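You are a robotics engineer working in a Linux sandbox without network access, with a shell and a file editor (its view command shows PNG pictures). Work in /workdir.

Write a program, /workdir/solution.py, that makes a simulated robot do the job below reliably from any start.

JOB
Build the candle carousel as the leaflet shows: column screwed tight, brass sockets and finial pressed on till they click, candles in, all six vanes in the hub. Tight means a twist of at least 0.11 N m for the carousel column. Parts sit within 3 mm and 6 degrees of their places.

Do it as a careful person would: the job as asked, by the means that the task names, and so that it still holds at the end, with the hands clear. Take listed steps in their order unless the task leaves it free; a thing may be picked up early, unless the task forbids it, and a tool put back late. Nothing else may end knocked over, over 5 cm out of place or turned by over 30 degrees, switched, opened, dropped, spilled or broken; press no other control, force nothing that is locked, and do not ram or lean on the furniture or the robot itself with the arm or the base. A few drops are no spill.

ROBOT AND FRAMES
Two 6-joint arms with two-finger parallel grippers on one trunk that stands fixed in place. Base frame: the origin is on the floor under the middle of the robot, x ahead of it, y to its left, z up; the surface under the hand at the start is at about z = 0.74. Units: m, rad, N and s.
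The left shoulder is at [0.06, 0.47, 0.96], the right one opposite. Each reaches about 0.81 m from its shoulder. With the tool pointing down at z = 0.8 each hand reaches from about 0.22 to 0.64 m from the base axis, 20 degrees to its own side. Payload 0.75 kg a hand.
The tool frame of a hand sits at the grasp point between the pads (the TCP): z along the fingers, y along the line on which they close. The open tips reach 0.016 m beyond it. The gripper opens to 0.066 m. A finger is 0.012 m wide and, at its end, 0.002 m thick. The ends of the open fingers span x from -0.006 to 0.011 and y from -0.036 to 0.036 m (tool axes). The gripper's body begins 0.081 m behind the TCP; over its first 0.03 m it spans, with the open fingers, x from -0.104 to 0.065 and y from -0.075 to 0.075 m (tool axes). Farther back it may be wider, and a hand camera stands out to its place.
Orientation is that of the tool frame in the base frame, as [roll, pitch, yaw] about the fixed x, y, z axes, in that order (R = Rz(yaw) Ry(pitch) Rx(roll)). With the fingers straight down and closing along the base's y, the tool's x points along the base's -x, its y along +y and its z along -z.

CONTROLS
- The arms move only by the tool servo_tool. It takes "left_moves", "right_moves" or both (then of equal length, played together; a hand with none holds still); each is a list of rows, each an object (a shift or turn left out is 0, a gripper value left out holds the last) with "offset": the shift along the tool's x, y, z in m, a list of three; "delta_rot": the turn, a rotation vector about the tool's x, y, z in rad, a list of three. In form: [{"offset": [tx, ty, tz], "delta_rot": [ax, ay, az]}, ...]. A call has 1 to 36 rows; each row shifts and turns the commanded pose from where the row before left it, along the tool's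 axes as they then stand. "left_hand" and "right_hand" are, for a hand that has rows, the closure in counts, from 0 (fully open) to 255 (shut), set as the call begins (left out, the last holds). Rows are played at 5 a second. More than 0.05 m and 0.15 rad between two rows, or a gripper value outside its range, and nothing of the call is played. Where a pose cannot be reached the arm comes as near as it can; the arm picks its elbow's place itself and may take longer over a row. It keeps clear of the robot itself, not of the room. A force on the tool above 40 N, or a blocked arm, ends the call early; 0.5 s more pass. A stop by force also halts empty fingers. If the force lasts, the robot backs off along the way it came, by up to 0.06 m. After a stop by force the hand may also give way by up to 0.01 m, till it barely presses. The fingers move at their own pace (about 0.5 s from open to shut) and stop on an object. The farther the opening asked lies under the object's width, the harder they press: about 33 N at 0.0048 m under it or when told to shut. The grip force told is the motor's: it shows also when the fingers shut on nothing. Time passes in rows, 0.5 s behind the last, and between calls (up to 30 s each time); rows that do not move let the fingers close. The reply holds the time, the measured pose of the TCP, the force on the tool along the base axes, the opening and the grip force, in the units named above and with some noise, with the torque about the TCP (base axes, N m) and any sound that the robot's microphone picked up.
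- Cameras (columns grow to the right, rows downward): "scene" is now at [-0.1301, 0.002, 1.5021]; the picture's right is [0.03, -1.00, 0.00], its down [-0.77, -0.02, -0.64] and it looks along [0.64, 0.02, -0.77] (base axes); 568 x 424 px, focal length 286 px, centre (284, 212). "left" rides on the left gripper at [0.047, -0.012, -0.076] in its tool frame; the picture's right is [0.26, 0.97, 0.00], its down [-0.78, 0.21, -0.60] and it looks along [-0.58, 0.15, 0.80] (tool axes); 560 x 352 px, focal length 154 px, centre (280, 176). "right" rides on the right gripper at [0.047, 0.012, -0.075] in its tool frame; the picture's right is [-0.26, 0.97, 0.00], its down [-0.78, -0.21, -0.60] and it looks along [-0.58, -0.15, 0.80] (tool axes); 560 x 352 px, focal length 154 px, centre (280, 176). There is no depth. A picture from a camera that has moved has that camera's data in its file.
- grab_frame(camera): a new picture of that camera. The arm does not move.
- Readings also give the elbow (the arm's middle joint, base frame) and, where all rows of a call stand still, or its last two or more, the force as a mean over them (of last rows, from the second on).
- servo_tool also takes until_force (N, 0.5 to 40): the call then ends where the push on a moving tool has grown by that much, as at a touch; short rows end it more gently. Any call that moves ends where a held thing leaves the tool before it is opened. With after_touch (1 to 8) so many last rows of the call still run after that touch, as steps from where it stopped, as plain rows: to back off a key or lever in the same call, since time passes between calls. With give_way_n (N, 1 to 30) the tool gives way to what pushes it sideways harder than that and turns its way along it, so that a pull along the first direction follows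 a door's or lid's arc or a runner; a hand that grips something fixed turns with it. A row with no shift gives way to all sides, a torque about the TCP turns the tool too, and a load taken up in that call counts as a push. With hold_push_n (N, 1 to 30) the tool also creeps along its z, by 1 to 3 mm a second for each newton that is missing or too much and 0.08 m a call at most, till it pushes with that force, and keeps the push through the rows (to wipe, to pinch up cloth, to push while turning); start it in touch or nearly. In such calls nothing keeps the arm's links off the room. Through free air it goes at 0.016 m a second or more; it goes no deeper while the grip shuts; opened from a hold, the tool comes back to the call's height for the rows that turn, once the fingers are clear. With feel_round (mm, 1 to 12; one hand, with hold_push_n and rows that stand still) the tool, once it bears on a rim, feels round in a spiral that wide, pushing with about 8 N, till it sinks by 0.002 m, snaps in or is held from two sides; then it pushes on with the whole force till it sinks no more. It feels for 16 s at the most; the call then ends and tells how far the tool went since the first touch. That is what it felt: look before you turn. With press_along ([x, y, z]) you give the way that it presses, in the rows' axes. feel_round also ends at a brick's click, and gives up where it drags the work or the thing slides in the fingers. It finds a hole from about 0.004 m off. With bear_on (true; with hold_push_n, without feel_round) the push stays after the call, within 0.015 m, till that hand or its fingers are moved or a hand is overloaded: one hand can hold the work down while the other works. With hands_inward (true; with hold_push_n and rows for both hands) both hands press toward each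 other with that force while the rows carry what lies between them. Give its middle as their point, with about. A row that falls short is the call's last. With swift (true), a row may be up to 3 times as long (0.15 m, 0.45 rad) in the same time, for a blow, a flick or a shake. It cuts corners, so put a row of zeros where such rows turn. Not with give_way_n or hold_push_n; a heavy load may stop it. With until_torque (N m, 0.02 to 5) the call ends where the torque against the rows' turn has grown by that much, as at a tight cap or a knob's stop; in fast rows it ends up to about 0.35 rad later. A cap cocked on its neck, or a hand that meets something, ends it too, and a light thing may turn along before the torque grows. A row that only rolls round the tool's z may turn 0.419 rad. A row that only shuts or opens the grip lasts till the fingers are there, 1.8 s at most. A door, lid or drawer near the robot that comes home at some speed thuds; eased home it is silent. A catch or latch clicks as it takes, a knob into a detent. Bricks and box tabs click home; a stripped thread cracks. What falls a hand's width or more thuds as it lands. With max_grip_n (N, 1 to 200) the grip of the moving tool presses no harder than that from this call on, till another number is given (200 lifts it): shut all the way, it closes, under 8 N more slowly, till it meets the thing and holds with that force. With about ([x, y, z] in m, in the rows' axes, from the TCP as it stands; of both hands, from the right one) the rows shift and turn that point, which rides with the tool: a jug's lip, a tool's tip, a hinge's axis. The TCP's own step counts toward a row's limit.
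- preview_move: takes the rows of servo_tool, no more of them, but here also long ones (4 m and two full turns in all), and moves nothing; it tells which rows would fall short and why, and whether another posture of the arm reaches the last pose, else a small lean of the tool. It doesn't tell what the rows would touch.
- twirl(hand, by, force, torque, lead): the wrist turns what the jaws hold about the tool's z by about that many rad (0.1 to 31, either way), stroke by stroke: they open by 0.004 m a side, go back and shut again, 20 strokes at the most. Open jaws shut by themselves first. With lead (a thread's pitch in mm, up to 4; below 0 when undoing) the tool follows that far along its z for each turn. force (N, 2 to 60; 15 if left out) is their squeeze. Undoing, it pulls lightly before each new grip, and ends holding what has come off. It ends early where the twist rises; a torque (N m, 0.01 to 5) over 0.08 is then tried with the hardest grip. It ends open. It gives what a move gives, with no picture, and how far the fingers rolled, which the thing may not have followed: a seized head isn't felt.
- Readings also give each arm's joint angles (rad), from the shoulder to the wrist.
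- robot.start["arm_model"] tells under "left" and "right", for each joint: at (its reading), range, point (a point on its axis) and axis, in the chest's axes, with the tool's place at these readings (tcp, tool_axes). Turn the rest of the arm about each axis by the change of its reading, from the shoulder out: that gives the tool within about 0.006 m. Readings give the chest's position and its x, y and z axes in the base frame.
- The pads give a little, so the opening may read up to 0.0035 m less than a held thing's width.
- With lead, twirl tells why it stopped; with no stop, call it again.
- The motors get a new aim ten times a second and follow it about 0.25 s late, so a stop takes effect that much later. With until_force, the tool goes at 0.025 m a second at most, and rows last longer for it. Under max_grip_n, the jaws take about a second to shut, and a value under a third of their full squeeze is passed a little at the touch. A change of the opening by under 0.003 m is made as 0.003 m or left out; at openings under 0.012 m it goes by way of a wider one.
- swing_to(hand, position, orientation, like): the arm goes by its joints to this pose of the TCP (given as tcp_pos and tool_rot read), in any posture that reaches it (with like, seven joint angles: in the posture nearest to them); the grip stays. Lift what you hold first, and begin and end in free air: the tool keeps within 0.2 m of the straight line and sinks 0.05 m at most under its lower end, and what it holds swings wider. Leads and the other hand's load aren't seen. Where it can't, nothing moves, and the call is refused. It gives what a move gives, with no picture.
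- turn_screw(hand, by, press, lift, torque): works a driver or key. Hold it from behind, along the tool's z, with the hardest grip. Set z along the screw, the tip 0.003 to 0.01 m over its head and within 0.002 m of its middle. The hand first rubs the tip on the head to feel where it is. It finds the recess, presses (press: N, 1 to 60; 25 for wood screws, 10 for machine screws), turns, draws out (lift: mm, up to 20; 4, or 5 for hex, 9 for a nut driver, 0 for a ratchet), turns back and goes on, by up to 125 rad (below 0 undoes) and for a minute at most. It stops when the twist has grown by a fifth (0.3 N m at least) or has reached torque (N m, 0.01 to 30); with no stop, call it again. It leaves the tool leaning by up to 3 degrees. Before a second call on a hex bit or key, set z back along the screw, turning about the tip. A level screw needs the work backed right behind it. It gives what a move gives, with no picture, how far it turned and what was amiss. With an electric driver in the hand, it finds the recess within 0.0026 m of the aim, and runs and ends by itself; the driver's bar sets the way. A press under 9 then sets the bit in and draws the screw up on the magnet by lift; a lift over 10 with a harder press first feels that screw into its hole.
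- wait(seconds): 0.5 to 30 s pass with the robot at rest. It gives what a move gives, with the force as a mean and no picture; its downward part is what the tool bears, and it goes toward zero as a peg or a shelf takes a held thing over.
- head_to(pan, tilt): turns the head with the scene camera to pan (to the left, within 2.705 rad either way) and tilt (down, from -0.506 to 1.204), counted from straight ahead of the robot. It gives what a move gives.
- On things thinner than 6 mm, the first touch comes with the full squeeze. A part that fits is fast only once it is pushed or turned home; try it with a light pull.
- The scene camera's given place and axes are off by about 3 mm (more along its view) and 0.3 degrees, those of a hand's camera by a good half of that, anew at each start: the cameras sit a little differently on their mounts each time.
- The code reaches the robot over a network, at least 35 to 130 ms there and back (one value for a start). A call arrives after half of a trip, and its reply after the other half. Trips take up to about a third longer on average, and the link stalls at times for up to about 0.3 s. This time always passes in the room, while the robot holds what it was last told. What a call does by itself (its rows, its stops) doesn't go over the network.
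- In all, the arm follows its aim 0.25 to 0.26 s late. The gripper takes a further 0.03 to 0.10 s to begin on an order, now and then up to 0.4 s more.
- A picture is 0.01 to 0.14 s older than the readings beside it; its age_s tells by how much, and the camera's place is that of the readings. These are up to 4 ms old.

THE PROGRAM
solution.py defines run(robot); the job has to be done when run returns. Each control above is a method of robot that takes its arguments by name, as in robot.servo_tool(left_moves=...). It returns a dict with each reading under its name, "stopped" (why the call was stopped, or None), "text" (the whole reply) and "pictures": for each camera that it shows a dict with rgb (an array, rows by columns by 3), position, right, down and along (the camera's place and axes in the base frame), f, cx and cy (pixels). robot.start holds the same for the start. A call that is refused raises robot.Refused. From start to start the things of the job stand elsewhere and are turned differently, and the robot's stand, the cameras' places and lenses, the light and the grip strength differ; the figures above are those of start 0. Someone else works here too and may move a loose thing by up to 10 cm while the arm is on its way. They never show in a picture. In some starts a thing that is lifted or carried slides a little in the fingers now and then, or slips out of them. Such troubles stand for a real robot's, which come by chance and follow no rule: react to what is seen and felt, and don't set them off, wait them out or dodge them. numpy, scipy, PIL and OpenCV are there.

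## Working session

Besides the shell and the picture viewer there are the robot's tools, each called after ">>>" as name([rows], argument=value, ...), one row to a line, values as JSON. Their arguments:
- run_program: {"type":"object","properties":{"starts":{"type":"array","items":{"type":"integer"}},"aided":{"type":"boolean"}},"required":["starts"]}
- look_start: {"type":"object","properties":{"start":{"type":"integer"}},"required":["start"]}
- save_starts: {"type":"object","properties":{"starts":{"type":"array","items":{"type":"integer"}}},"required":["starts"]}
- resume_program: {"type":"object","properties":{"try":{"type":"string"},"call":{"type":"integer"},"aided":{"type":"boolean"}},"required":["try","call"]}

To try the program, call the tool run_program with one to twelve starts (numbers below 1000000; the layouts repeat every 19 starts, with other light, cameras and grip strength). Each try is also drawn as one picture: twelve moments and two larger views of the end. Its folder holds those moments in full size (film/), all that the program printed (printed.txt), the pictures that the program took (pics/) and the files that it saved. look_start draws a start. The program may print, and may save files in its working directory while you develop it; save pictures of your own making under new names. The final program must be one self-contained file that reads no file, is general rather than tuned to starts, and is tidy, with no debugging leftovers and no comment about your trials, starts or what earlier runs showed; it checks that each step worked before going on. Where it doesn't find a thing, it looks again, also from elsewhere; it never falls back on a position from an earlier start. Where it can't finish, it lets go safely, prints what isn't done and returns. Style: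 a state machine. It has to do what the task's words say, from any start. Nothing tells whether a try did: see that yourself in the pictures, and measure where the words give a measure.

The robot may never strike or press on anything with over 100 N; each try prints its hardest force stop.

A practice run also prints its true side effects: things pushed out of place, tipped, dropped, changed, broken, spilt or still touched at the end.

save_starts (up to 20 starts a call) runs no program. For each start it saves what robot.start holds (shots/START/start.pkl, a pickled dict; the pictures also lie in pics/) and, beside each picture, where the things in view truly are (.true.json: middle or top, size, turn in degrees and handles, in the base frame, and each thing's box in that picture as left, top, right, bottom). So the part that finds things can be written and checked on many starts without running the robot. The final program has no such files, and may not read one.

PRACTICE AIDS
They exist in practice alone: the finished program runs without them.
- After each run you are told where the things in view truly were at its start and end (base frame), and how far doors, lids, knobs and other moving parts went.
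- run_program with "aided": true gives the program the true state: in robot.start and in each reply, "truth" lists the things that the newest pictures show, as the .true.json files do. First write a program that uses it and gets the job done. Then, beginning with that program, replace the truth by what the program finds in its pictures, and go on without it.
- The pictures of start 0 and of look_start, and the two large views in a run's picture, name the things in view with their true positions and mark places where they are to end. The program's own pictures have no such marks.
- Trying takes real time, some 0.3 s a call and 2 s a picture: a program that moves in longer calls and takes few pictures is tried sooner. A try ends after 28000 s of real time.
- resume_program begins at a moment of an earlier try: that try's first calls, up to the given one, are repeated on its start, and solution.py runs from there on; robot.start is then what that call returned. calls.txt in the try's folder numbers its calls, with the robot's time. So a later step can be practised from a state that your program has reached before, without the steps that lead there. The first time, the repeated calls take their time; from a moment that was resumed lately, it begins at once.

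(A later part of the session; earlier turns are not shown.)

```bash
cd /workdir/dev; cat mb_job.py
```

```text
# ---------------------------------------------------------------- building

class Fitting:
    """How a part goes home (mm): its leading point's height in its own frame, how far above its
    seat it first meets its host and comes to rest, and from how far off it still finds its way.
    A part that clicks has a ledge, at this height, for the fingertips to press on."""

    def __init__(self, lead, touch, rest, capture, ledge=0):
        self.lead, self.touch, self.rest, self.capture = lead / 1000 * EZ, touch / 1000, rest / 1000, capture / 1000
        self.ledge, self.clicks = ledge / 1000, ledge > 0


FITTING = {'column': Fitting(0, 11.5, 5, 1.3), 'socket': Fitting(0, 6.2, 0, 1.3, ledge=10.3),
           'candle': Fitting(0, 14.6, 0, 1.1), 'hub': Fitting(0, 40.3, 0, 1.8),
           'vane': Fitting(-13, 13, 0, 1.1), 'finial': Fitting(0, 10.3, 0, 1.2, ledge=21)}


class Hunch:
    """Where a hole may lie about its mark, given the places where it was not."""

    STEP = 0.00025

    def __init__(self, capture, vague):
        self.capture, self.grid = capture, (np.moveaxis(np.indices((65, 65)), 0, -1) - 32) * self.STEP
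        apart = np.sum((self.grid @ np.linalg.inv(0.0007 ** 2 * np.eye(2) + np.outer(vague, vague))) * self.grid, -1)
        self.odds = (1 + apart / 3) ** -2.5

    def best(self):
        chance = ndimage.gaussian_filter(self.odds, 0.6 * self.capture / self.STEP)
        return self.grid.reshape(-1, 2)[chance.argmax()]

    def rule_out(self, place):
        self.odds *= 1 - 0.9 / (1 + (norm(self.grid - place) / self.capture) ** 6)


class Builder:
    """The state machine. Each state is a method that gives the next state."""

    def __init__(self, robot):
        self.rng = np.random.default_rng(0)
        self.body = Body(robot, self.rng)
        self.bench, self.planner = Bench(self.body, self.rng), Planner(self.body.rig, self.body.gripper, self.rng)
        self.model, self.sited, self.tight = None, False, False
        self.part = self.slot = self.leg = self.arm = None
        self.ghost, self.cleared, self.views = [], [], []
        self.last_seen, self.searches, self.attempts = None, 0, collections.Counter()

    def run(self, state=None):
        state = state or self.survey
        for step in itertools.count():
            checkpoint(self, state)  #dev
            self.attempts[state.__name__] += 1
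            if self.attempts[state.__name__] > 18 or step > 900:
                state = self.finish
            try:
                state = state()
            except (Trouble, self.body.robot.Refused) as trouble:
                print(f'{state.__name__}: {trouble}')
                log('TROUBLE', trouble)  #dev
                state = None if state == self.finish else self.recover
            if state is None:
                break
        undone = [part.kind for part in self.bench.parts if part not in self.bench.built]
        undone += [] if self.tight else ['tightening the column']
        print('Not done: ' + ', '.join(undone) if undone else 'The carousel is built.')

    def progress(self):
        self.attempts.clear()
        return self.choose

    # ---- deciding

    def survey(self):
        for arm in self.body.arms.values():
            arm.resync()
            arm.follow(arm.sweep(arm.goal, self.body.waiting_posture(arm)), opening=0.03)
        self.bench.survey()
        return self.choose

    def seek(self):
        """Look for missing parts: first where one was last seen, then all over the table."""
        self.searches += 1
        if self.last_seen is not None and self.searches < 3:
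            self.bench.seek(self.last_seen, 0.06 + 0.06 * self.searches, 5)
        else:
            self.bench.seek(self.bench.mat.T[:3, 3], 1.0, 12)
        return self.finish if self.bench.missing() and self.searches > 5 else self.choose

    def choose_site(self):
        """Pick a place on the mat for the foot where one arm reaches all round the carousel."""
        bench = self.bench
        places = apply(bench.mat.T, box(np.linspace(-0.085, 0.075, 17), np.arange(-0.21, 0.021, 0.01), (0,)))
        loose = np.array([thing.middle for thing in bench.loose])
        points = [apply(thing.T, thing.shape.skin[::5])[:, :2] for thing in bench.loose]
        crowd = sum(np.clip((0.135 - cKDTree(p).query(places[:, :2])[0]) / 0.035, 0, 1) for p in points)
        options = []
        for arm in self.body.arms.values():
            away = (places - arm.chain.shoulder)[:, :2]
            far = np.clip((norm((loose - arm.chain.shoulder)[:, :2]) - 0.58) / 0.08, 0, 1).sum()
            cost = (np.maximum(norm(away) - 0.49, 0) / 0.03) ** 2 + crowd + 0.7 * far + 3 * norm(places - bench.foot.T[:3, 3])
            options += zip(cost, shift(places) @ turn(2, np.arctan2(away[:, 1], away[:, 0])))
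        space = Space(self.body.gripper, bench.mat, bench.fixtures)
        for _, T in sorted(options, key=lambda option: option[0]):
            if self.planner.plan(bench.foot, T, space):
                log('site', mm(apply(inv(bench.mat.T), T[:3, 3])), [round(norm((T[:3, 3] - a.chain.shoulder)[:2]), 3) for a in self.body.arms.values()])  #dev
                self.model = carousel(T)
                return self.choose
        raise Trouble('the foot is out of reach')

    def room_to_be(self):
        """The room around the part in hand, with the carousel as it will stand when its turn comes."""
        return Space(self.body.gripper, self.bench.mat, self.bench.things(self.part) + self.ghost)

    def plan(self, favour=None, rough=False):
        here = self.bench.space(self.part)
        self.leg = self.planner.plan(self.part, self.slot.T, here, self.room_to_be() if self.ghost else None, favour)
        if rough and self.leg is None:
            self.leg = self.planner.rough_plan(self.part, here, favour)
        if self.leg:
            self.arm = self.body.arms[self.leg.hand]
        log('plan', self.part.kind, 'aside' if self.ghost else '', describe(self))  #dev
        return self.leg is not None

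    def in_the_way(self, part):
        """Sets up the moving of a part if the carousel would cover it or keep the hand from it."""
        self.part, self.slot = part, next(slot for slot in self.model if slot.kind == part.kind)
        self.ghost = self.model[:self.model.index(self.slot)]
        distance = norm((apply(part.T, part.shape.skin) - self.model[0].T[:3, 3])[:, :2]).min()
        if distance < 0.1 or distance > 0.3:
            return distance < 0.1
        spaces = [Space(self.body.gripper, self.bench.mat, self.bench.fixtures + ghost) for ghost in (self.ghost, [])]
        with_it = self.planner.plan(part, self.slot.T, spaces[0])
        without = with_it and with_it.cost > 3 and self.planner.plan(part, self.slot.T, spaces[1])
        return not with_it or bool(without) and with_it.cost > without.cost + 3

    def clear_site(self):
        """Set aside what is in the way, then bring the foot to its site."""
        for part in self.bench.loose:
            if part not in self.cleared:
                if not self.in_the_way(part):
                    self.cleared.append(part)
                elif self.plan(rough=True):
                    return self.approach
        self.part, self.slot, self.ghost = self.bench.foot, self.model[0], []
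        return self.approach if self.plan() else self.choose_site

    def choose(self):
        """Decide what comes next in the leaflet's order."""
        bench = self.bench
        slots = [part for part in bench.parts if part not in bench.built]
        parts = [part for part in bench.loose if slots and part.kind == slots[0].kind]
        self.tight &= bench.parts[1] in bench.built
        if bench.missing() and (self.searches < 3 or not parts):
            return self.seek
        if not self.sited:
            return self.clear_site if self.model else self.choose_site
        if not self.tight and bench.parts[1] in bench.built:
            return self.screw
        if not slots:
            return self.inspect
        near = min((arm.chain.shoulder for arm in self.body.arms.values()), key=lambda p: norm(p - bench.foot.middle))
        slots = sorted((slot for slot in slots if slot.kind == slots[0].kind), key=lambda slot: -norm(slot.middle - near))
        parts.sort(key=lambda part: (part is not self.part) * norm(part.middle - bench.foot.middle))
        self.ghost = []
        for rough, self.slot, self.part in itertools.product((False, True), slots[:2], parts):
            if self.plan(rough=rough):
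                return self.approach
        raise Trouble(f'no way to take a {self.slot.kind}')

    # ---- taking

    def approach(self):
        """Look at the part from close by, and plan its grip anew on what is seen."""
        bench, arm, part, before = self.bench, self.arm, self.part, self.part.T @ self.leg.grip
        space = bench.space()
        marks = apply(before, Gripper.TIP + box(*[(-0.012, 0.012)] * 2, (-0.005,)))
        self.views = self.body.look_from(arm, glances(arm, space, before @ shift(0, 0, -0.03), marks, 3, self.rng), space)
        if not self.views:
            raise Trouble('no room to look at it')
        if not bench.refit(part, self.views):
            return self.lose(part.middle)
        if not self.plan(before, rough=part is not bench.foot):
            return self.choose
        move = inv(before) @ part.T @ self.leg.grip
        alike_ = self.arm is arm and norm(move[:3, 3]) < 0.025 and norm(rotvec(move)) < 0.7
        return self.grasp if alike_ or self.attempts['approach'] % 3 == 0 else self.approach

    def lose(self, place):
        """The part is not where it was thought to be."""
        self.last_seen, self.searches = place, 0
        if self.part is self.bench.foot:
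            self.bench.built[:1] = [self.part]
            self.bench.refind_carousel()
        elif self.part in self.bench.loose:
            self.bench.loose.remove(self.part)
        return self.choose

    def grasp(self):
        bench, arm, part, leg = self.bench, self.arm, self.part, self.leg
        tool = part.T @ leg.grip
        self.body.travel(arm, arm.chain.inverse(tool @ shift(0, 0, -Planner.BACK)), bench.space(), opening=leg.opening)
        arm.ease(tool @ shift(0, 0, -0.02), tool @ shift(0, 0, -0.008))
        view = arm.look()
        fit = refine(part.shape, part.T, self.views + [view], bench.around(part), reach=(2, 1.5, 1.2), spread=(0.002, 0.015))
        own = refine(part.shape, fit.T, [view], bench.around(part), reach=(1.5,), spread=(1e-4, 0.002))
        log('close', round(fit.score, 2), round(own.score, 2), change(part.T, fit.T, part.shape))  #dev
        note('close', [view], [(part.shape, fit.T)])  #dev
        if own.score < 0.3 and own.seen > 15:
            arm.glide(tool @ shift(0, 0, -Planner.BACK))
            return self.approach
        T = fit.T
        miss = arm.settle(T @ leg.grip, within=(0.001, 0.001, 0.025), tries=6)
        planned, held = inv(leg.grip), inv(arm.T) @ T
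        arm.rest(6, opening=0, max_grip_n=HANDLING[part.kind].squeeze)
        log('shut', mm(miss[:3]), 'width', mm(arm.opening), mm(leg.width))  #dev
        if arm.empty or not (leg.rough or -0.004 < arm.opening - leg.width < 0.0015):
            raise Trouble(f'the fingers did not close on the {part.kind} as meant')
        x, _, z = apply(held @ leg.grip, Gripper.TIP)
        arm.load = part.shape, shift(x, 0, z) @ turn(1, rotvec(held @ leg.grip)[1]) @ shift(-Gripper.TIP) @ planned
        arm.pace, arm.heard = HANDLING[part.kind].pace, ''
        (bench.built if part is bench.foot else bench.loose).remove(part)
        arm.glide(shift(0, 0, HANDLING[part.kind].rise) @ T @ leg.grip, 0.008, rest=2)
        self.check_grip(arm.look())
        return self.mount if leg.final and part is not bench.foot else self.set_down

    def check_grip(self, view):
        """Follow any sliding of the held part between the fingers."""
        arm, (shape, held) = self.arm, self.arm.load
        if arm.empty:
            raise Trouble(f'the {self.part.kind} has left the fingers')
        lens = copy.copy(view)
        lens.T, lens.hiders = arm.seat, []
        fit = refine(shape, held, [lens], reach=(4, 3, 2, 1.5, 1.2), spread=(0.001, 0.0001, 0.001, 0.003, 0.02, 0.003))
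        log('held', round(fit.score, 2), round(fit.seen), change(held, fit.T, shape), 'w', mm(arm.opening), truth(Thing(self.part.kind, arm.T @ fit.T)))  #dev
        note('held', [lens], [(shape, fit.T), (shape, held)])  #dev
        if fit.score > 0.35:
            arm.load = shape, fit.T

    # ---- putting

    def let_go(self):
        arm = self.arm
        arm.nudge(np.zeros(6), rest=1)
        T = arm.T @ arm.load[1]
        arm.rest(4, opening=self.leg.opening, max_grip_n=200)
        arm.load = None
        return T

    def back_off(self):
        self.arm.glide(self.arm.T @ shift(0, 0, -Planner.BACK), 0.01)

    def set_down(self):
        """Put the held part on the mat: where it was planned, else wherever there is room."""
        bench, arm, part, leg = self.bench, self.arm, self.part, self.leg
        space = bench.space()
        target = None if leg.target is None else self.planner.target(part.kind, arm, leg, space, leg.target[None])
        if target is None and part is not bench.foot:
            target = self.planner.spot(part, arm, leg, self.room_to_be())
        if target is None:
            target = part.T
        self.body.travel(arm, arm.chain.inverse(shift(0, 0, HANDLING[part.kind].rise) @ target @ inv(arm.load[1])), space, rest=2)
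        self.check_grip(arm.look())
        tool = target @ inv(arm.load[1])
        arm.ease(shift(0, 0, 0.011) @ tool, shift(0, 0, 0.004) @ tool)
        arm.settle(shift(0, 0, 0.003) @ tool, within=(0.004, 0.002, 0.025), tries=4)
        end = arm.sink(Gripper.TIP, apply(tool, Gripper.TIP)[2] - 0.0005)
        log('down', mm(end - apply(tool, Gripper.TIP)))  #dev
        part.place = shift(*(self.let_go()[:2, 3] - target[:2, 3]), 0) @ target
        (bench.built if part is bench.foot else bench.loose).insert(0, part)
        self.back_off()
        if part is bench.foot:
            self.sited = leg.target is not None
            return self.progress()
        return self.progress() if self.ghost and not leg.rough else self.choose

    def aim(self, space):
        """The pose in which the held part is to be mounted: in its slot, else in another free one. None if there is none."""
        bench, order = self.bench, self.slot.shape.order or 48
        for self.slot in [self.slot] + [slot for slot in bench.parts if slot.kind == self.slot.kind and slot not in bench.built]:
            goal = self.planner.target(self.slot.kind, self.arm, self.leg, space, self.slot.T @ turn(2, 2 * np.pi * np.arange(order) / order))
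            if goal is not None and self.slot.host in bench.built:
                return goal
        return None

    def mount(self):
        """Find the held part's place by sight, then feel for it."""
        bench, arm, fitting = self.bench, self.arm, FITTING[self.slot.kind]
        space, rise = bench.space(), shift(0, 0, HANDLING[self.slot.kind].rise)
        goal = self.aim(space)
        if goal is None or self.attempts['mount'] % 4 == 0:
            self.leg.target = None
            return self.set_down
        marks = apply(goal, fitting.lead + fitting.touch * EZ + ring(0.009, 0, 6))
        views = self.body.look_from(arm, glances(arm, space, rise @ goal @ inv(arm.load[1]), marks, 3, self.rng), space)
        if not views:
            raise Trouble('no room to look at its place')
        self.check_grip(views[-1])
        if not bench.refit_built(self.slot.host, views):
            bench.refind_carousel()
            return self.mount
        if norm(apply(goal, self.slot.shape.middle) - self.slot.middle) > 0.012:
            return self.mount
        goal = alike(self.slot.T, goal, self.slot.shape.order)
        self.body.travel(arm, arm.chain.inverse(rise @ goal @ inv(arm.load[1])), bench.space())
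        lever = norm(apply(arm.load[1], fitting.lead) - Gripper.TIP)
        hunch = Hunch(fitting.capture, np.cross(arm.T[:3, 1], EZ)[:2] * (0.0005 + 0.012 * lever))
        arm.ease(shift(0, 0, fitting.touch + 0.006) @ goal @ inv(arm.load[1]))
        mark = apply(goal, fitting.lead)
        for _ in range(5):
            tool, point, aim = goal @ inv(arm.load[1]), apply(arm.load[1], fitting.lead), np.r_[hunch.best(), fitting.touch]
            way = arm.rates(point)[:3, 1]
            arm.settle(shift(aim + 0.0025 * way / way[2]) @ tool, point)
            reached = arm.sink(point, mark[2] + fitting.touch - 0.0045) - mark
            log('peck', mm(aim[:2]), mm(reached), 'tool', mm(reached * [1, 1, 0] @ tool[:3, :3]))  #dev
            if (self.press_home if self.slot.kind == 'socket' else self.slide_home)(shift(*reached[:2], 0) @ goal, reached[2]):
                return self.release
            hunch.rule_out(reached[:2])
            arm.glide(shift(*reached[:2], fitting.touch + 0.004) @ goal @ inv(arm.load[1]), 0.006, rest=1)
        arm.glide(rise @ goal @ inv(arm.load[1]), 0.01)
        return self.mount

    def slide_home(self, goal, height):
        """Take a part that has come down to this height on to its seat; false if it has not found its way."""
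        arm, fitting = self.arm, FITTING[self.slot.kind]
        tool, point, seat = goal @ inv(arm.load[1]), apply(arm.load[1], fitting.lead), apply(goal, fitting.lead)[2]
        if height > fitting.touch - 0.003:
            return False
        while height > fitting.rest + 0.007:
            level = max(height - 0.008, fitting.rest + 0.004)
            arm.settle(shift(0, 0, level) @ tool, point, (0.001, 0.002, 0.03), tries=2)
            height = apply(arm.T, point)[2] - seat
            log('slide', mm(level), mm(apply(arm.T, point) - apply(tool, point)), arm.force)  #dev
            if height > level + 0.005:
                break
        height = arm.sink(point, seat + fitting.rest - 0.001)[2] - seat
        log('sunk', mm(height), arm.force)  #dev
        return fitting.clicks or height < fitting.touch - 0.005

    def press_home(self, goal, _):
        """Let the fingertips slide down on to a socket's flange, and press; false if it stays on top of its pin."""
        arm, (shape, held), ledge = self.arm, self.arm.load, FITTING['socket'].ledge * EZ
        arm.rest(2, max_grip_n=6)
        arm.press(apply(goal @ inv(held), Gripper.TIP) * [1, 1, 0] + apply(goal, ledge) * EZ, 30)
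        if arm.heard or apply(arm.T, Gripper.TIP)[2] < apply(goal, ledge)[2] + 0.0025:
            return True
        arm.rest(4, max_grip_n=200)
        arm.load = shape, shift((Gripper.TIP - apply(held, ledge)) * EZ) @ held
        return False

    def release(self):
        slot = self.slot
        self.bench.built.append(slot)
        T = self.let_go()
        if slot.kind == 'hub':
            slot.place = alike(slot.place, inv(slot.host.T) @ T, 0)
        self.back_off()
        return self.check

    def check(self):
        """See that the part stays in its place with the fingers off."""
        bench, arm, slot, fitting = self.bench, self.arm, self.slot, FITTING[self.slot.kind]
        space = bench.space()
        views = self.body.look_from(arm, glances(arm, space, arm.T, apply(slot.T, slot.shape.probes[0][::6]), 2, self.rng), space)
        views = views or [arm.look()]
        if slot.kind in ('hub', 'vane'):
            bench.refit_built(slot if slot.kind == 'hub' else slot.host, views)
        expected = shift(0, 0, fitting.rest) @ slot.T
        fit = max((refine(slot.shape, shift(0, 0, height) @ expected, views, bench.around(slot), reach=(4, 3, 2, 1.5, 1.2), spread=(0.003, 0.06))
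                   for height in np.arange(0, fitting.touch - fitting.rest, 0.004)), key=lambda fit: fit.score - 5 * fit.T[2, 3])
        log('check', slot.kind, round(fit.score, 2), round(fit.seen), change(expected, fit.T, slot.shape), arm.heard, truth(slot))  #dev
        note('check', views, [(slot.shape, fit.T)])  #dev
        self.part, off = Thing(slot.kind, fit.T), fit.T[:3, 3] - expected[:3, 3]
        if arm.heard and fitting.clicks:
            return self.progress()
        if fit.score > 0.3 and norm(off[:2]) < 0.004:
            if not fitting.clicks and off[2] < 0.0022:
                return self.progress()
            if self.attempts['check'] % 3:
                return self.reseat
        bench.built.remove(slot)
        bench.refind_carousel()
        if fit.score > 0.45:
            bench.loose.append(self.part)
        self.last_seen, self.searches = slot.middle, 0
        return self.choose

    def reseat(self):
        """Press home a part that sits high or askew in its place."""
        arm, slot, leg, fitting = self.arm, self.slot, self.leg, FITTING[self.slot.kind]
        order, lean = slot.shape.order or 48, unit(self.part.T[:3, 2] * [1, 1, 0])
        poses = shift(self.part.T[:3, 3] - slot.T[:3, 3]) @ slot.T @ turn(2, 2 * np.pi * np.arange(order) / order)
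        T = self.planner.target(slot.kind, arm, leg, self.bench.space(slot), poses, -0.3 * abs((poses @ leg.grip)[:, :3, 1] @ lean))
        if T is None:
            raise Trouble(f'no room to press the {slot.kind}')
        tool, opening = T @ leg.grip, leg.opening
        if slot.kind == 'finial':
            tool, opening = shift(0, 0, T[2, 3] + fitting.ledge + 0.003 - apply(tool, Gripper.TIP)[2]) @ tool, 0.009
        self.body.travel(arm, arm.chain.inverse(tool @ shift(0, 0, -Planner.BACK)), self.bench.space(), opening=opening)
        arm.ease(tool @ shift(0, 0, -0.02), tool @ shift(0, 0, -0.008))
        arm.settle(tool, within=(0.0006, 0.001, 0.02))
        if slot.kind != 'finial':
            arm.rest(8, opening=0, max_grip_n=6)
        log('reseat', mm(arm.opening), abs(tool[:3, 1] @ lean), truth(slot))  #dev
        arm.press(apply(tool, Gripper.TIP), 30 if fitting.clicks else 7)
        arm.rest(4, opening=leg.opening, max_grip_n=200)
        self.back_off()
        return self.check

    # ---- screwing

    def screw(self):
        """Turn the column down from above, stroke by stroke, till the twist has risen and stays up."""
        bench, column = self.bench, self.bench.parts[1]
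        arm = self.arm = min(self.body.arms.values(), key=lambda arm: norm(arm.chain.shoulder - column.middle))
        space, side = bench.space(), arm.chain.side

        def grip(height, roll):
            q = arm.chain.inverse(column.T @ hand_pose(height * EZ))
            return arm.chain.forward(np.r_[q[:5], side * roll])

        above = grip(0.215, -2.6)
        views = self.body.look_from(arm, glances(arm, space, above, apply(column.T, ring(0.012, 0.12, 6)), 3, self.rng), space)
        fit = refine(column.shape, shift(0, 0, 0.003) @ column.T, views, bench.around(column), reach=(6, 4, 3, 2, 1.5, 1.2),
                     spread=(0.004, 0.004, 0.004, 0.02, 0.02, 0.1))
        log('column', round(fit.score, 2), change(column.T, fit.T, column.shape))  #dev
        note('column', views, [(column.shape, fit.T)])  #dev
        if fit.score < 0.35:
            bench.refind_carousel()
            return self.screw
        bench.foot.place = shift(*(fit.T[:2, 3] - column.T[:2, 3]), 0) @ bench.foot.T
        self.body.travel(arm, arm.chain.inverse(above), space, opening=0.046)
        height, twists = 0.11 + fit.T[2, 3] - column.T[2, 3], [0.03]
        arm.ease(grip(height + 0.05, -2.6), grip(height + 0.025, -2.6), grip(height + 0.003, -2.6))
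        for stroke in range(9):
            arm.settle(grip(height, -2.6), np.zeros(3), (0.0007, 0.002, 0.02))
            arm.rest(6, opening=0, max_grip_n=24 if stroke < 6 else 200)
            if not 0.018 < arm.opening < 0.029:
                raise Trouble('the fingers did not close on the column')
            roll, high = -2.6, 0
            while roll < 2.79 and high < 3:
                roll = min(2.8, roll + (0.25 if high else 0.6 if stroke > 2 else 1.35))
                height = arm.T[2, 3] - column.T[2, 3]
                arm.roll(grip(height, roll), 6)
                twist = (arm.reply[arm.hand + '_wrist_torque'][2] + arm.rest()[arm.hand + '_wrist_torque'][2]) / 2
                rise = twist - min(np.median(twists), 0.05)
                high = 3 if rise > 0.22 else high + 1 if rise > 0.13 else 0
                twists.append(twist)
            log('stroke', stroke, mm(height), mm(arm.opening), mm(arm.T[:2, 3] - column.T[:2, 3]), np.round(twists[-9:], 2))  #dev
            arm.nudge(np.zeros(6), rest=1)
            arm.rest(3, opening=0.044)
            self.tight = high == 3
            if self.tight:
                break
            height = max(0.11, height)
            arm.follow(arm.sweep(arm.goal, arm.chain.inverse(grip(height + 0.002, -2.6))))
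            arm.resync()
        arm.glide(shift(0, 0, 0.1) @ arm.T, 0.015)
        bench.refind_carousel()
        return self.progress() if self.tight else self.choose

    # ---- ending

    def inspect(self):
        """See that everything is still on the carousel."""
        self.bench.refind_carousel()
        self.last_seen, self.searches = self.bench.foot.middle, 0
        return self.choose if self.bench.missing() else self.finish

    def recover(self):
        """After a mishap: get clear, and carry on with the part if it is still held."""
        arm = self.body.busy
        if arm is None or self.model is None and not self.bench.loose:
            return self.choose if self.bench.loose else self.survey
        arm.resync()
        if arm.load:
            arm.rest(5, opening=0)
            if arm.heard:
                return self.release
            if not arm.empty:
                with contextlib.suppress(Trouble):
                    arm.glide(shift(0, 0, 0.6 * HANDLING[self.part.kind].rise) @ arm.T, 0.01)
                arm.rest(2, max_grip_n=HANDLING[self.part.kind].squeeze)
                return self.mount if self.leg.final and self.part is not self.bench.foot else self.set_down
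        dropped, arm.load = arm.load, None
        arm.rest(3, opening=min(max(arm.opening, self.leg.width if dropped else 0) + 0.012, Gripper.WIDEST), max_grip_n=200)
        with contextlib.suppress(Trouble):
            arm.glide(arm.T @ shift(0, 0, -0.03), 0.01)
        return self.lose(apply(arm.T, Gripper.TIP)) if dropped else self.choose

    def finish(self):
        """Put down what is still held, and take the hand out of the way."""
        if self.arm and self.arm.load:
            self.leg.target = None
            self.set_down()
        self.body.park(self.bench.space())


def run(robot):
    Builder(robot).run()
```

```bash
cd /workdir/dev; cat ma_bench.py
```

```text
# ------------------------------------------------------ the things in view

FAMILIES = (('hub',), ('candle',), ('vane',), ('column',), ('socket', 'finial'))
UPRIGHT = (0.004, 0.004, 0.001, 0.003, 0.003, 0.1)


class Bench:
    """What is known of the things on the table, and the looking that keeps it so."""

    def __init__(self, body, rng):
        self.body, self.rng, self.palette = body, rng, Palette()
        self.mat, self.fixtures, self.loose = None, [], []
        self.parts = carousel(np.eye(4))
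        self.foot, self.built = self.parts[0], self.parts[:1]

    def things(self, without=None):
        return [thing for thing in self.fixtures + self.built + self.loose if thing is not without]

    def space(self, without=None):
        return Space(self.body.gripper, self.mat, self.things(without))

    def around(self, thing):
        """The shapes and poses of the other things near one."""
        return [(other.shape, other.T) for other in self.things(thing)
                if other.shape.depth_outside(apply(inv(other.T), thing.middle)) < thing.shape.radius + 0.1]

    def missing(self):
        """The kinds of the parts whose whereabouts are not known."""
        kinds = collections.Counter(part.kind for part in self.parts)
        kinds.subtract(thing.kind for thing in self.built + self.loose)
        return list(kinds.elements())

    def look_over(self, space, centre, half, count):
        """Pictures by both hands of a stretch of the table, given in the mat's frame."""
        low, high = np.maximum(centre - half, (-0.21, -0.48)), np.minimum(centre + half, (0.26, 0.58))
        spots = box(*(np.arange(a, b + 0.001, 0.03) for a, b in zip(low, high)), (0,))
        views = []
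        for arm in sorted(self.body.arms.values(), key=lambda arm: arm is not self.body.busy):
            own = spots[spots[:, 1] * arm.chain.side < 0.12]
            if len(own) > 0.3 * len(spots):
                postures = lookouts(arm, space, apply(self.mat.T, own), count, self.rng, self.mat.T[2, 3] + 0.12)
                views += self.body.look_from(arm, postures, space)
        return views

    def survey(self):
        """Find the mat, calibrate the arms on pictures of it, and find what stands and lies there."""
        body, level = self.body, TABLE_HEIGHT + MAT_THICKNESS
        scene = View('scene', body.robot.grab_frame(camera='scene')['pictures']['scene'])
        fit = find_level(self.palette, [scene], SHAPES['mat'], shift(0.48, 0, level), (0.2, 0.35), 0.2, self.rng)
        mat = self.mat = Thing('mat', fit.T)
        pixels = np.stack(np.meshgrid(*map(np.arange, scene.near.shape[::-1])), -1)
        scene.near[apply(inv(mat.T), scene.on_level(pixels, TABLE_HEIGHT))[..., 0] < -0.23] = 0
        racks = Thing('racks', np.eye(4), mat)
        self.fixtures = [racks, Thing('other kit', np.eye(4), mat), Thing('trunk', np.eye(4))]
        likely = [Thing('leaflet', shift(0.16, y, -MAT_THICKNESS), mat) for y in (-0.15, 0.15)] \
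            + [Thing('candle', T, mat) for T in RACK_PLACES['candle']]
        views = self.look_over(Space(body.gripper, mat, self.fixtures + likely), np.zeros(2), 1.0, 14)
        body.rig.calibrate([scene] + views)
        mat.place = levelled(refine(mat.shape, mat.T, views, reach=(12, 9, 7, 5, 4, 3, 2), spread=(0.02, 0.05)).T, level)
        self.palette.balance([scene] + views, mat)
        self.find_foot(views)
        polish(body.rig, [scene] + views, [[mat, racks], [self.foot]])
        for arm in body.arms.values():
            arm.goal = arm.q
        guess = mat.T @ shift(0.23, 0, -MAT_THICKNESS)
        fit = find_level(self.palette, [scene] + views, SHAPES['leaflet'], guess, (0.1, 0.35), 0.3, self.rng)
        self.fixtures.append(Thing('leaflet', fit.T))
        self.search(views, np.zeros(2), 1.0)

    def find_foot(self, views):
        fit = find_level(self.palette, views, self.foot.shape, self.mat.T, (0.2, 0.35), 0, self.rng)
        T = turn_to_pins(self.palette, views, fit.T)
        self.foot.place = levelled(alike(T, self.foot.T, 4), self.mat.T[2, 3])

    def searcher(self, views, centre, half, without=None):
        low, high = np.maximum(centre - half, (-0.24, -0.6)), np.minimum(centre + half, (0.29, 0.58))
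        corners = apply(self.mat.T, box(*zip(low, high), (-0.009, 0.051)))
        return Search(self.palette, views, self.mat, self.things(without), corners.min(0), corners.max(0), self.rng)

    def search(self, views, centre, half):
        """Look for the missing parts within a stretch of the table."""
        search = self.searcher(views, centre, half)
        for family in FAMILIES:
            kinds = [kind for kind in self.missing() if kind in family]
            if kinds:
                seeds = [(kinds[0], self.mat.T @ T) for T in RACK_PLACES.get(kinds[0], ())]
                fits = search.find(kinds, seeds)
                self.loose += [Thing(fit.kind, fit.T) for fit in fits]
                log('found', [(fit.kind, round(fit.worth, 2)) for fit in fits], 'of', len(kinds))  #dev

    def seek(self, place, half, count):
        """Take new pictures around a place, and look in them for the missing parts."""
        centre = apply(inv(self.mat.T), place)[:2]
        self.search(self.look_over(self.space(), centre, half, count), centre, half + 0.05)

    def refit(self, thing, views):
        """Bring a loose part's pose up to date from close pictures; false if they do not show it there."""
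        if thing is self.foot:
            return self.refit_built(thing, views)
        search = self.searcher(views, apply(inv(self.mat.T), thing.middle)[:2], thing.shape.radius + 0.035, thing)
        fits = [search.fit(thing.kind, thing.T[None], ())]
        if fits[0].worth < 1.3 or thing.shape.radius < 0.03:
            fits += [search.fit(thing.kind, search.guesses(thing.shape, cells, [1000, 700, 500, 500]))
                     for cells in itertools.islice(search.leads(thing.shape), 1)]
        fit = max(fits, key=lambda fit: fit.worth + 0.02 * (fit is fits[0]))
        log('refit', thing.kind, [round(f.worth, 2) for f in fits], change(thing.T, fit.T, thing.shape))  #dev
        note('refit', views, [(thing.shape, fit.T)])  #dev
        if fit.worth > 0.9:
            thing.place = alike(fit.T, thing.T, thing.shape.order)
        return fit.worth > 0.9

    def fit_built(self, part, views, spin=0.0):
        """A fit for a part of the carousel about where it should be."""
        return refine(part.shape, part.T @ turn(2, spin), views, self.around(part), reach=(5, 4, 3, 2, 1.5, 1.2), spread=UPRIGHT)

    def turn_to_match(self, host, views):
        """Turn the foot or the hub, by steps that leave it looking the same, till what it carries is where it is seen."""
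        def score(place):
            host.place = place
            return sum(fit.score * min(fit.seen, 100) for fit in (self.fit_built(part, views) for part in riders))

        riders, order = [part for part in self.built if part.host is host and part.kind != 'column'], host.shape.order
        host.place = max(host.place @ turn(2, 2 * np.pi * np.arange(order if len(riders) < order else 1) / order), key=score)

    def refit_built(self, part, views):
        """Bring the carousel's pose up to date from close pictures of one of its parts; false if they do not show it."""
        self.foot.place = levelled(self.foot.T, self.mat.T[2, 3])
        spins = np.linspace(-0.45, 0.45, 7) if part.kind == 'hub' else [0]
        fit = max((self.fit_built(part, views, spin) for spin in spins), key=lambda fit: fit.score)
        log('built', part.kind, round(fit.score, 2), round(fit.seen), change(part.T, fit.T, part.shape), truth(Thing(part.kind, fit.T)))  #dev
        note('built', views, [(part.shape, fit.T)])  #dev
        if fit.score < 0.35:
            return False
        self.foot.place = shift(fit.T[:3, 3] - part.T[:3, 3]) @ self.foot.T
        if part.shape.order:
            part.place = part.place @ inv(part.T) @ alike(part.T, fit.T, 0)
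        if part is self.foot:  #dev
            log('pins', self.palette.agreement(views, apply(part.T, ring(62, 22, 8, phase=np.pi / 4) / 1000))[:, 4].round(2), deg(rotvec(inv(part.T) @ alike(turn_to_pins(self.palette, views, part.T), part.T, 4))[2]))  #dev
        if part.kind == 'hub':
            self.turn_to_match(part, views)
        return True

    def refind_carousel(self):
        """Look for the carousel anew, with the turn of its foot and its hub, and strike off what is not on it."""
        space, centre = self.space(), self.foot.middle
        arm = self.body.busy or min(self.body.arms.values(), key=lambda arm: norm(arm.chain.shoulder - centre))
        targets = np.vstack([centre + ring(0.1, 0, 8)] + [part.middle for part in self.built])
        views = self.body.look_from(arm, lookouts(arm, space, targets, 6, self.rng, centre[2] + 0.1, 0.028), space)
        self.find_foot(views)
        self.turn_to_match(self.foot, views)
        for part in self.built[:]:
            if part.shape.order > 1:
                self.refit_built(part, views)
            fit = self.fit_built(part, views)
            log('audit', part.kind, round(fit.score, 2), round(fit.seen), change(part.T, fit.T, part.shape), truth(part))  #dev
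            if part.host and (part.host not in self.built or fit.score < 0.2 and fit.seen > 30):
                self.built.remove(part)
        note('audit', views, [(part.shape, part.T) for part in self.built])  #dev
```

```bash
cd /workdir/dev; cat m6_arm.py m7_way.py
```

```text
# -------------------------------------------------------------------- arms

class Trouble(Exception):
    """A step did not go as it was meant to."""


class Arm:
    """Moves one arm in true joint angles, allowing for reading errors and the joints' play."""

    STIFFNESS = np.array([43.0, 265.0, 227.0, 60.0, 60.0, 10.0])
    SCATTER = np.array([0.7, 3.0, 4.0, 2.0, 2.5, 2.0]) / 1000
    JOINT_SETS = np.array(list(itertools.product((0, 1), repeat=6)))

    def __init__(self, robot, hand, rig, gripper):
        self.robot, self.hand, self.rig, self.gripper = robot, hand, rig, gripper
        self.chain = rig.chain[hand]
        self.play = np.array([[-3, -32, -9, -7, -9, -7], [3, -4, 4, 7, 5, 7]]) / 1000
        self.heading, self.lag, self.heard = np.zeros(6), np.zeros(6), ''
        self.depths, self.sample, self.load, self.pace = {}, robot.start['pictures'][hand], None, 1.0
        self.note(robot.start)
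        self.aim, self.goal = read_pose(robot.start, hand), self.q

    def note(self, reply):
        self.reply = reply
        self.heard += ''.join(word for word in ('snap', 'click') if word in reply.get('text', ''))
        self.readings = read_joints(reply, self.hand)
        self.opening = reply[self.hand + '_gripper_width']
        self.force = np.array(reply.get(self.hand + '_mean force', reply[self.hand + '_ft_force']))
        return reply

    @property
    def T(self):
        return self.chain.correction(self.readings) @ read_pose(self.reply, self.hand)

    @property
    def q(self):
        rough = self.readings + self.chain.offsets(self.readings)
        fine = self.chain.inverse_near(self.T, rough)
        return fine if np.all(abs(fine - rough) < 0.01) else rough

    @property
    def empty(self):
        return self.opening < 0.004

    @property
    def seat(self):
        return self.chain.seat @ pose(self.chain.error[6:9], self.chain.error[9:12])

    def lens(self, picture=None):
        """A view of this hand's camera that knows what the fingers now hide."""
        view = View(self.hand, picture or self.sample, self.readings, round(self.opening / 5e-4) * 5e-4)
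        if view.opening not in self.depths:
            self.depths = dict(list(self.depths.items())[-5:])
            self.depths[view.opening] = self.gripper.finger_depths(view, self.seat)
        view.near = self.depths[view.opening]
        return view

    def look(self):
        view = self.lens(self.robot.grab_frame(camera=self.hand)['pictures'][self.hand])
        view.T, view.hiders = self.rig.true_camera(view), [(self.load[0], self.T @ self.load[1])] if self.load else []
        return view

    def rows(self, aims):
        """Rows that take the commanded pose through these true joint angles."""
        if not np.all(self.chain.allowed(aims, -0.05)):
            raise Trouble('a pose is out of reach')
        rows = []
        for T in self.chain.forward(aims - self.chain.offsets(aims)):
            start = self.aim
            count = int(max(norm(T[:3, 3] - start[:3, 3]) / 0.048, norm(rotvec(T @ inv(start))) / 0.147)) + 1
            for k in range(count):
                step = inv(self.aim) @ blend(start, T, (k + 1) / count)
                offset, spin = step[:3, 3].round(4), rotvec(step).round(3)
                self.aim = self.aim @ pose(offset, spin)
                rows.append({'offset': offset.tolist(), 'delta_rot': spin.tolist()})
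        return rows

    def send(self, rows, opening=None, **options):
        if opening is not None:
            options[self.hand + '_hand'] = int(np.clip(np.interp(opening, [0, 0.0015, 0.066], [255, 252, 0]), 0, 255))
        for first in range(0, len(rows), 36):
            self.note(self.robot.servo_tool(**{self.hand + '_moves': rows[first:first + 36]}, **options))
            if self.reply['stopped']:
                self.aim, self.goal = read_pose(self.reply, self.hand), self.q
                raise Trouble(self.reply['stopped'])
        return self.reply

    def rest(self, count=1, **options):
        return self.send([{'offset': [0, 0, 0]}] * count, **options)

    def follow(self, path, trim=0.0, rest=0, **options):
        """Run along true joint angles through free air, leading each joint by its play."""
        aims, run = [], np.zeros(6)
        for q in path:
            step = q - self.goal
            heading = np.where(abs(step) > 0.0015, np.sign(step), self.heading)
            run = np.where(heading == self.heading, run, 0) + abs(step)
            self.heading, self.goal = heading, q
            self.lag = self.play.mean(0) + 0.45 * heading * np.ptp(self.play, axis=0) + trim
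            aims.append(q + self.lag)
        reply = self.send(self.rows(np.array(aims)) + [{'offset': [0, 0, 0]}] * rest, **options)
        lag = aims[-1] - self.q
        if np.all(abs(lag) < 0.08) and not np.any(trim) and self.load is None:
            for j in np.flatnonzero(run > 0.06):
                edge = int(self.heading[j] > 0)
                self.play[edge, j] += 0.4 * (lag[j] - self.play[edge, j])
        return reply

    def line(self, A, B, step=0.02):
        """True joint angles along the straight way between two poses."""
        count = int(max(norm(B[:3, 3] - A[:3, 3]) / step, norm(rotvec(B @ inv(A))) / 0.12)) + 1
        return self.chain.inverse(np.array([blend(A, B, (k + 1) / count) for k in range(count)]))

    def sweep(self, a, b):
        """True joint angles along the straight way between two postures."""
        fine = a + np.linspace(0, 1, 41)[:, None] * (b - a)
        T = self.chain.forward(fine)
        cost = np.maximum(norm(np.diff(T[:, :3, 3], axis=0)) / 0.04, norm(rotvec(T[1:] @ inv(T[:-1]))) / 0.135)
        cost = np.r_[0, np.cumsum(np.maximum(cost, abs(b - a).max() / 40 / 0.16) + 1e-9)] / (self.pace if self.load else 1)
        count = int(cost[-1]) + 1
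        return a + np.interp(np.arange(1, count + 1) / count * cost[-1], cost, np.linspace(0, 1, 41))[:, None] * (b - a)

    def glide(self, T, step=0.02, **options):
        return self.follow(self.line(self.chain.forward(self.goal), T, step), **options)

    def ease(self, *poses):
        """Glide from pose to pose, making up each time for what was missed the time before."""
        trim = 0.0
        for T in poses:
            self.glide(T, 0.012, trim=trim, rest=2)
            trim = trim + 0.8 * np.clip(self.goal - self.q, -0.02, 0.02)

    def rates(self, point):
        """How a point of the tool frame moves and turns with each joint (6 x 6)."""
        T, moved = self.chain.forward(self.q), self.chain.forward(self.q + 1e-6 * np.eye(6))
        return np.c_[apply(moved, point) - apply(T, point), rotvec(moved @ inv(T))].T / 1e-6

    def nudge(self, change, load=0.0, rest=2):
        """Change some joints a little; the others get aims in the middle of their play, which holds them."""
        before, heading = self.q, np.sign(change)
        self.lag = self.play.mean(0) + 0.5 * heading * np.ptp(self.play, axis=0)
        aim = before + change + self.lag + load
        self.send(self.rows(aim[None]) + [{'offset': [0, 0, 0]}] * rest)
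        self.goal, self.heading = self.q, heading
        return self.q - before

    def settle(self, T, point=Gripper.TIP, within=(0.0004, 0.0012, 0.015), tries=14):
        """Bring a point of the tool frame onto its mark at T, within (across, up, turn)."""
        weight, play = 1 / np.repeat(within, (2, 1, 3)), self.play.copy()
        for attempt in range(tries + 1):
            miss = np.r_[apply(T, point) - apply(self.T, point), rotvec(T @ inv(self.T))] * weight
            if max(norm(miss[:2]), abs(miss[2]), norm(miss[3:])) < 1 + 0.1 * attempt:
                break
            if attempt == tries or norm(self.force) > 20:
                self.play = play
                if norm(self.force) > 20:
                    raise Trouble('the hand has met something')
                break
            J = self.rates(point) * weight[:, None] * self.SCATTER
            options = J * self.JOINT_SETS[:, None]
            across = np.swapaxes(options, 1, 2)
            changes = np.linalg.solve(across @ options + 0.003 * np.eye(6), (across @ miss)[..., None])[..., 0]
            cost = norm(changes @ J.T - miss) ** 2 + 0.003 * norm(changes) ** 2 + 0.3 * self.JOINT_SETS @ np.sum(J * J, 0)
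            change = (changes * self.JOINT_SETS)[1 + cost[1:].argmin()] * self.SCATTER
            short = change - self.nudge(change)
            for j in np.flatnonzero(change):
                self.play[int(change[j] > 0), j] += 0.4 * np.clip(short[j], -3 * self.SCATTER[j], 3 * self.SCATTER[j])
        return miss / weight

    def sink(self, point, level):
        """Lower a point of the tool frame by the shoulder alone, to a level or till it is held up. Gives its place."""
        aim = height = apply(self.T, point)[2]
        while height > level + 0.0005 and height - aim < 0.003:
            aim = max(min(aim, height) - 0.0025, level - 0.0031)
            self.nudge(np.eye(6)[1] * (aim - height) / self.rates(point)[2, 1])
            height = apply(self.T, point)[2]
        return apply(self.T, point)

    def steer(self, aim, steps, rest):
        """Take the joints' aims evenly from where they are to new ones."""
        before = self.chain.inverse_near(self.aim, self.readings)
        before = before + self.chain.offsets(before)
        self.send(self.rows(np.linspace(before, aim, steps + 1)[1:]) + [{'offset': [0, 0, 0]}] * rest)

    def bear(self, T, force=(0, 0, 0), point=Gripper.TIP, steps=2, rest=1):
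        """Go on to T with the lag that the joints now have, bearing on a point with a force."""
        q = self.chain.inverse(T)
        rates = (apply(self.chain.forward(q + 1e-5 * np.eye(6)), point) - apply(T, point)) / 1e-5
        self.steer(q + self.lag + rates @ np.asarray(force, float) / self.STIFFNESS, steps, rest)
        self.goal = q

    def press(self, axis, most):
        """Press down harder and harder, keeping the fingertips over a point: up to a force, or less after a click."""
        T = self.T
        for force in (5, 10, 15, 20, 24, 28, 31, 34, 37, 40):
            drift = apply(self.T, Gripper.TIP) - axis
            T = shift(*(-0.6 * drift[:2]), self.T[2, 3] - T[2, 3]) @ T
            self.bear(T, -force * EZ, rest=2)
            log('press', force, mm(apply(self.T, Gripper.TIP) - axis), self.force, mm(self.opening), deg(angle_between(self.T[:3, 2], -EZ)), self.heard)  #dev
            if max(norm(self.force), 0.76 * force) > (0.7 * most if self.heard else most):
                break
        self.nudge(np.zeros(6), rest=1)

    def roll(self, T, force):
        """Turn the wrist on to a pose while bearing down with a force."""
        q = self.chain.inverse(T)
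        aim = q + self.play.mean(0)
        aim[1] = q[1] + self.play[1, 1] - force * self.rates(np.zeros(3))[2, 1] / self.STIFFNESS[1]
        self.steer(aim, 4, 2)
        self.goal = self.q

    def resync(self):
        """Make the commanded pose known again, after calls that have shifted it by themselves."""
        q = self.q + self.play.mean(0)
        q = q - self.chain.offsets(q)
        self.aim, self.goal = self.chain.forward(q), self.q
        self.note(self.robot.swing_to(hand=self.hand, position=self.aim[:3, 3].tolist(), like=np.insert(q, 2, 0).tolist(),
                                      orientation=Rotation.from_matrix(self.aim[:3, :3]).as_euler('xyz').tolist()))

# ------------------------------------------------------ routes and lookouts

def strain(chain, q):
    """How awkward postures are; infinite where the arm cannot take them."""
    with np.errstate(invalid='ignore'):
        cost = (np.maximum(0, 0.9 - q[..., 2]) / 0.45) ** 2 + (np.maximum(0, 0.6 - q[..., 4]) / 0.3) ** 2 \
            + (np.maximum(0, q[..., 4] - 1.8) / 0.3) ** 2 + 0.3 * np.maximum(0, abs(q[..., 3]) - 1.2) ** 2 \
            + (np.maximum(0, q[..., 2] - 2.4) / 0.3) ** 2 + 0.02 * q[..., 5] ** 2
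        fine = chain.allowed(q, 0.04) & (q[..., 2] > 0.42) & (q[..., 4] > 0.22) & (abs(q[..., 0]) < 1.9)
    return np.where(fine, cost, np.inf)


def route(arm, space, goal, rng, margin=0.022):
    """Postures to pass on a clear way to a goal posture; None if there is none."""
    chain, start, load = arm.chain, arm.goal, arm.load
    ends = list(space.gaps(chain, np.array([start, goal]), arm.opening, load))
    leads = np.array([0.55, 0.55, 0.35, 0.12, 0.2, 0.11])

    def lengths(stops):
        return norm(np.diff(stops, axis=0) * leads)

    def slack(stops):
        marks = np.r_[0, np.cumsum(lengths(stops) + 1e-9)]
        along = rng.permutation(np.arange(0.006, marks[-1], 0.012))
        postures = np.array([np.interp(along, marks, joint) for joint in stops.T]).T
        needs = np.minimum(margin, np.minimum(ends[0] + 0.12 * along, ends[1] + 0.12 * (marks[-1] - along)) - 0.003)
        return all(gap >= need for gap, need in zip(space.gaps(chain, postures, arm.opening, load), needs))

    ways = [np.array([start, goal])]
    for size in np.linspace(0.05, 1, 160):
        vias = [q + size * rng.uniform([-.35, -.9, -.1, 0, 0, 0], [.35, -.1, .7, 0, 0, 0]) for q in (start, goal)]
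        vias = [np.clip(q, chain.LOW + 0.15, chain.HIGH - 0.05) for q in vias]
        ways.append(np.array([start] + [vias, vias, vias[:1], vias[1:]][rng.integers(4)] + [goal]))
    return next((way[1:] for way in sorted(ways, key=lambda way: lengths(way).sum()) if slack(way)), None)


def sight(arm, tools, targets):
    """For tool poses, the targets' offsets from the camera and whether it would see them."""
    cameras = tools @ arm.seat
    local = apply(inv(cameras), targets)
    lens = arm.lens()
    pixels = local[..., :2] / np.maximum(local[..., 2:], 1e-3) * lens.f + lens.centre
    inside = np.all(abs(pixels - lens.centre) < lens.centre - 12, -1)
    if arm.load:
        shape, H = arm.load
        inside &= ~shape.hides(H, arm.seat[:3, 3], apply(inv(tools), targets).reshape(-1, 3)).reshape(inside.shape)
    return targets - cameras[:, None, :3, 3], inside & lens.sees(pixels, local[..., 2])


def tour(arm, postures):
    """The postures in a short order, from where the arm is."""
    order = [arm.goal]
    while postures:
        order.append(postures.pop(int(np.argmin(norm((np.array(postures) - order[-1]) * [3, 3, 2, 1, 1, 1])))))
    return order[1:]


def glances(arm, space, T, targets, count, rng):
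    """Postures near a tool pose, with the tool turned the same, whose pictures fix the targets' place best."""
    tools = T @ shift(rng.uniform([-0.06, -0.06, -0.07], [0.05, 0.06, 0.0], (400, 3)))
    postures = arm.chain.inverse(tools)
    keep = strain(arm.chain, postures) < strain(arm.chain, arm.chain.inverse(T)) + 1
    postures, (offsets, seen) = postures[keep], sight(arm, tools[keep], targets)
    way = unit(offsets.mean(1))
    gains = (seen.mean(1) ** 2 / norm(offsets.mean(1)) ** 2)[:, None, None] * (np.eye(3) - way[:, :, None] * way[:, None])
    known, chosen, free = 0.5 * np.eye(3), [], np.ones(len(postures), bool)
    while len(chosen) < count and free.any():
        best = np.where(free, np.trace(np.linalg.inv(known + gains), axis1=1, axis2=2), np.inf).argmin()
        free[best] = False
        if next(space.gaps(arm.chain, postures[best][None], arm.opening, arm.load)) > 0.016:
            free &= norm(way - way[best]) > 0.12
            known = known + gains[best]
            chosen.append(postures[best])
    return tour(arm, chosen)


def lookouts(arm, space, targets, count, rng, lowest, margin=0.03):
    """Postures whose pictures together cover the targets, in a short order."""
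    chain, n = arm.chain, 2500
    aims = targets[rng.integers(len(targets), size=n)]
    radial = np.arctan2(*(aims - chain.shoulder)[:, 1::-1].T)
    tools = hand_pose(aims, radial + rng.uniform(-1, 1, n), rng.uniform(0, 0.75, n), rng.uniform(-np.pi, np.pi, n))
    rays = unit(np.c_[rng.uniform(-0.7, 0.7, n), rng.uniform(-0.9, -0.2, n), np.ones(n)]) * rng.uniform(0.17, 0.36, (n, 1))
    tools = tools @ shift(-apply(arm.seat, rays))
    postures = chain.inverse(tools)
    keep = (strain(chain, postures) < 1.0) & (tools[:, 2, 3] > lowest)
    tools, postures = tools[keep], postures[keep]
    offsets, seen = sight(arm, tools, targets)
    detail = seen * np.maximum(0, -unit(offsets)[..., 2]) ** 2 * (0.2 / np.maximum(norm(offsets), 0.2)) ** 2
    covered, chosen, open_ = np.full(len(targets), 0.15), [], np.ones(len(tools), bool)
    while len(chosen) < count and open_.any():
        best = np.where(open_, np.sum(1 / covered - 1 / (covered + detail), 1), -1).argmax()
        open_[best] = False
        if next(space.gaps(chain, postures[best][None], arm.opening, arm.load)) >= margin:
            open_ &= norm(tools[:, :3, 3] - tools[best, :3, 3]) > 0.04
            covered += detail[best]
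            chosen.append(postures[best])
    return tour(arm, chosen)


class Body:
    """Both arms. One works while the other waits out at its side."""

    def __init__(self, robot, rng):
        self.robot, self.rng, self.rig, self.gripper = robot, rng, Rig(robot.start), Gripper()
        self.arms, self.busy = {hand: Arm(robot, hand, self.rig, self.gripper) for hand in HANDS}, None

    @staticmethod
    def waiting_posture(arm):
        return arm.chain.inverse(hand_pose([0.25, -0.66 * arm.chain.side, 1.05], -0.7 * arm.chain.side, 0.1))

    def travel(self, arm, posture, space, **options):
        if self.busy is not arm:
            self.park(space)
            arm.resync()
        self.busy = arm
        stops = route(arm, space, posture, self.rng) if np.isfinite(strain(arm.chain, posture)) else None
        if stops is None:
            raise Trouble('there is no clear way')
        arm.follow(np.vstack([arm.sweep(a, b) for a, b in zip([arm.goal, *stops], stops)]), **options)

    def park(self, space):
        if self.busy:
            self.travel(self.busy, self.waiting_posture(self.busy), space)
            self.busy = None

    def look_from(self, arm, postures, space):
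        views = []
        for posture in postures:
            self.travel(arm, posture, space, rest=2)
            views.append(arm.look())
        return views
```

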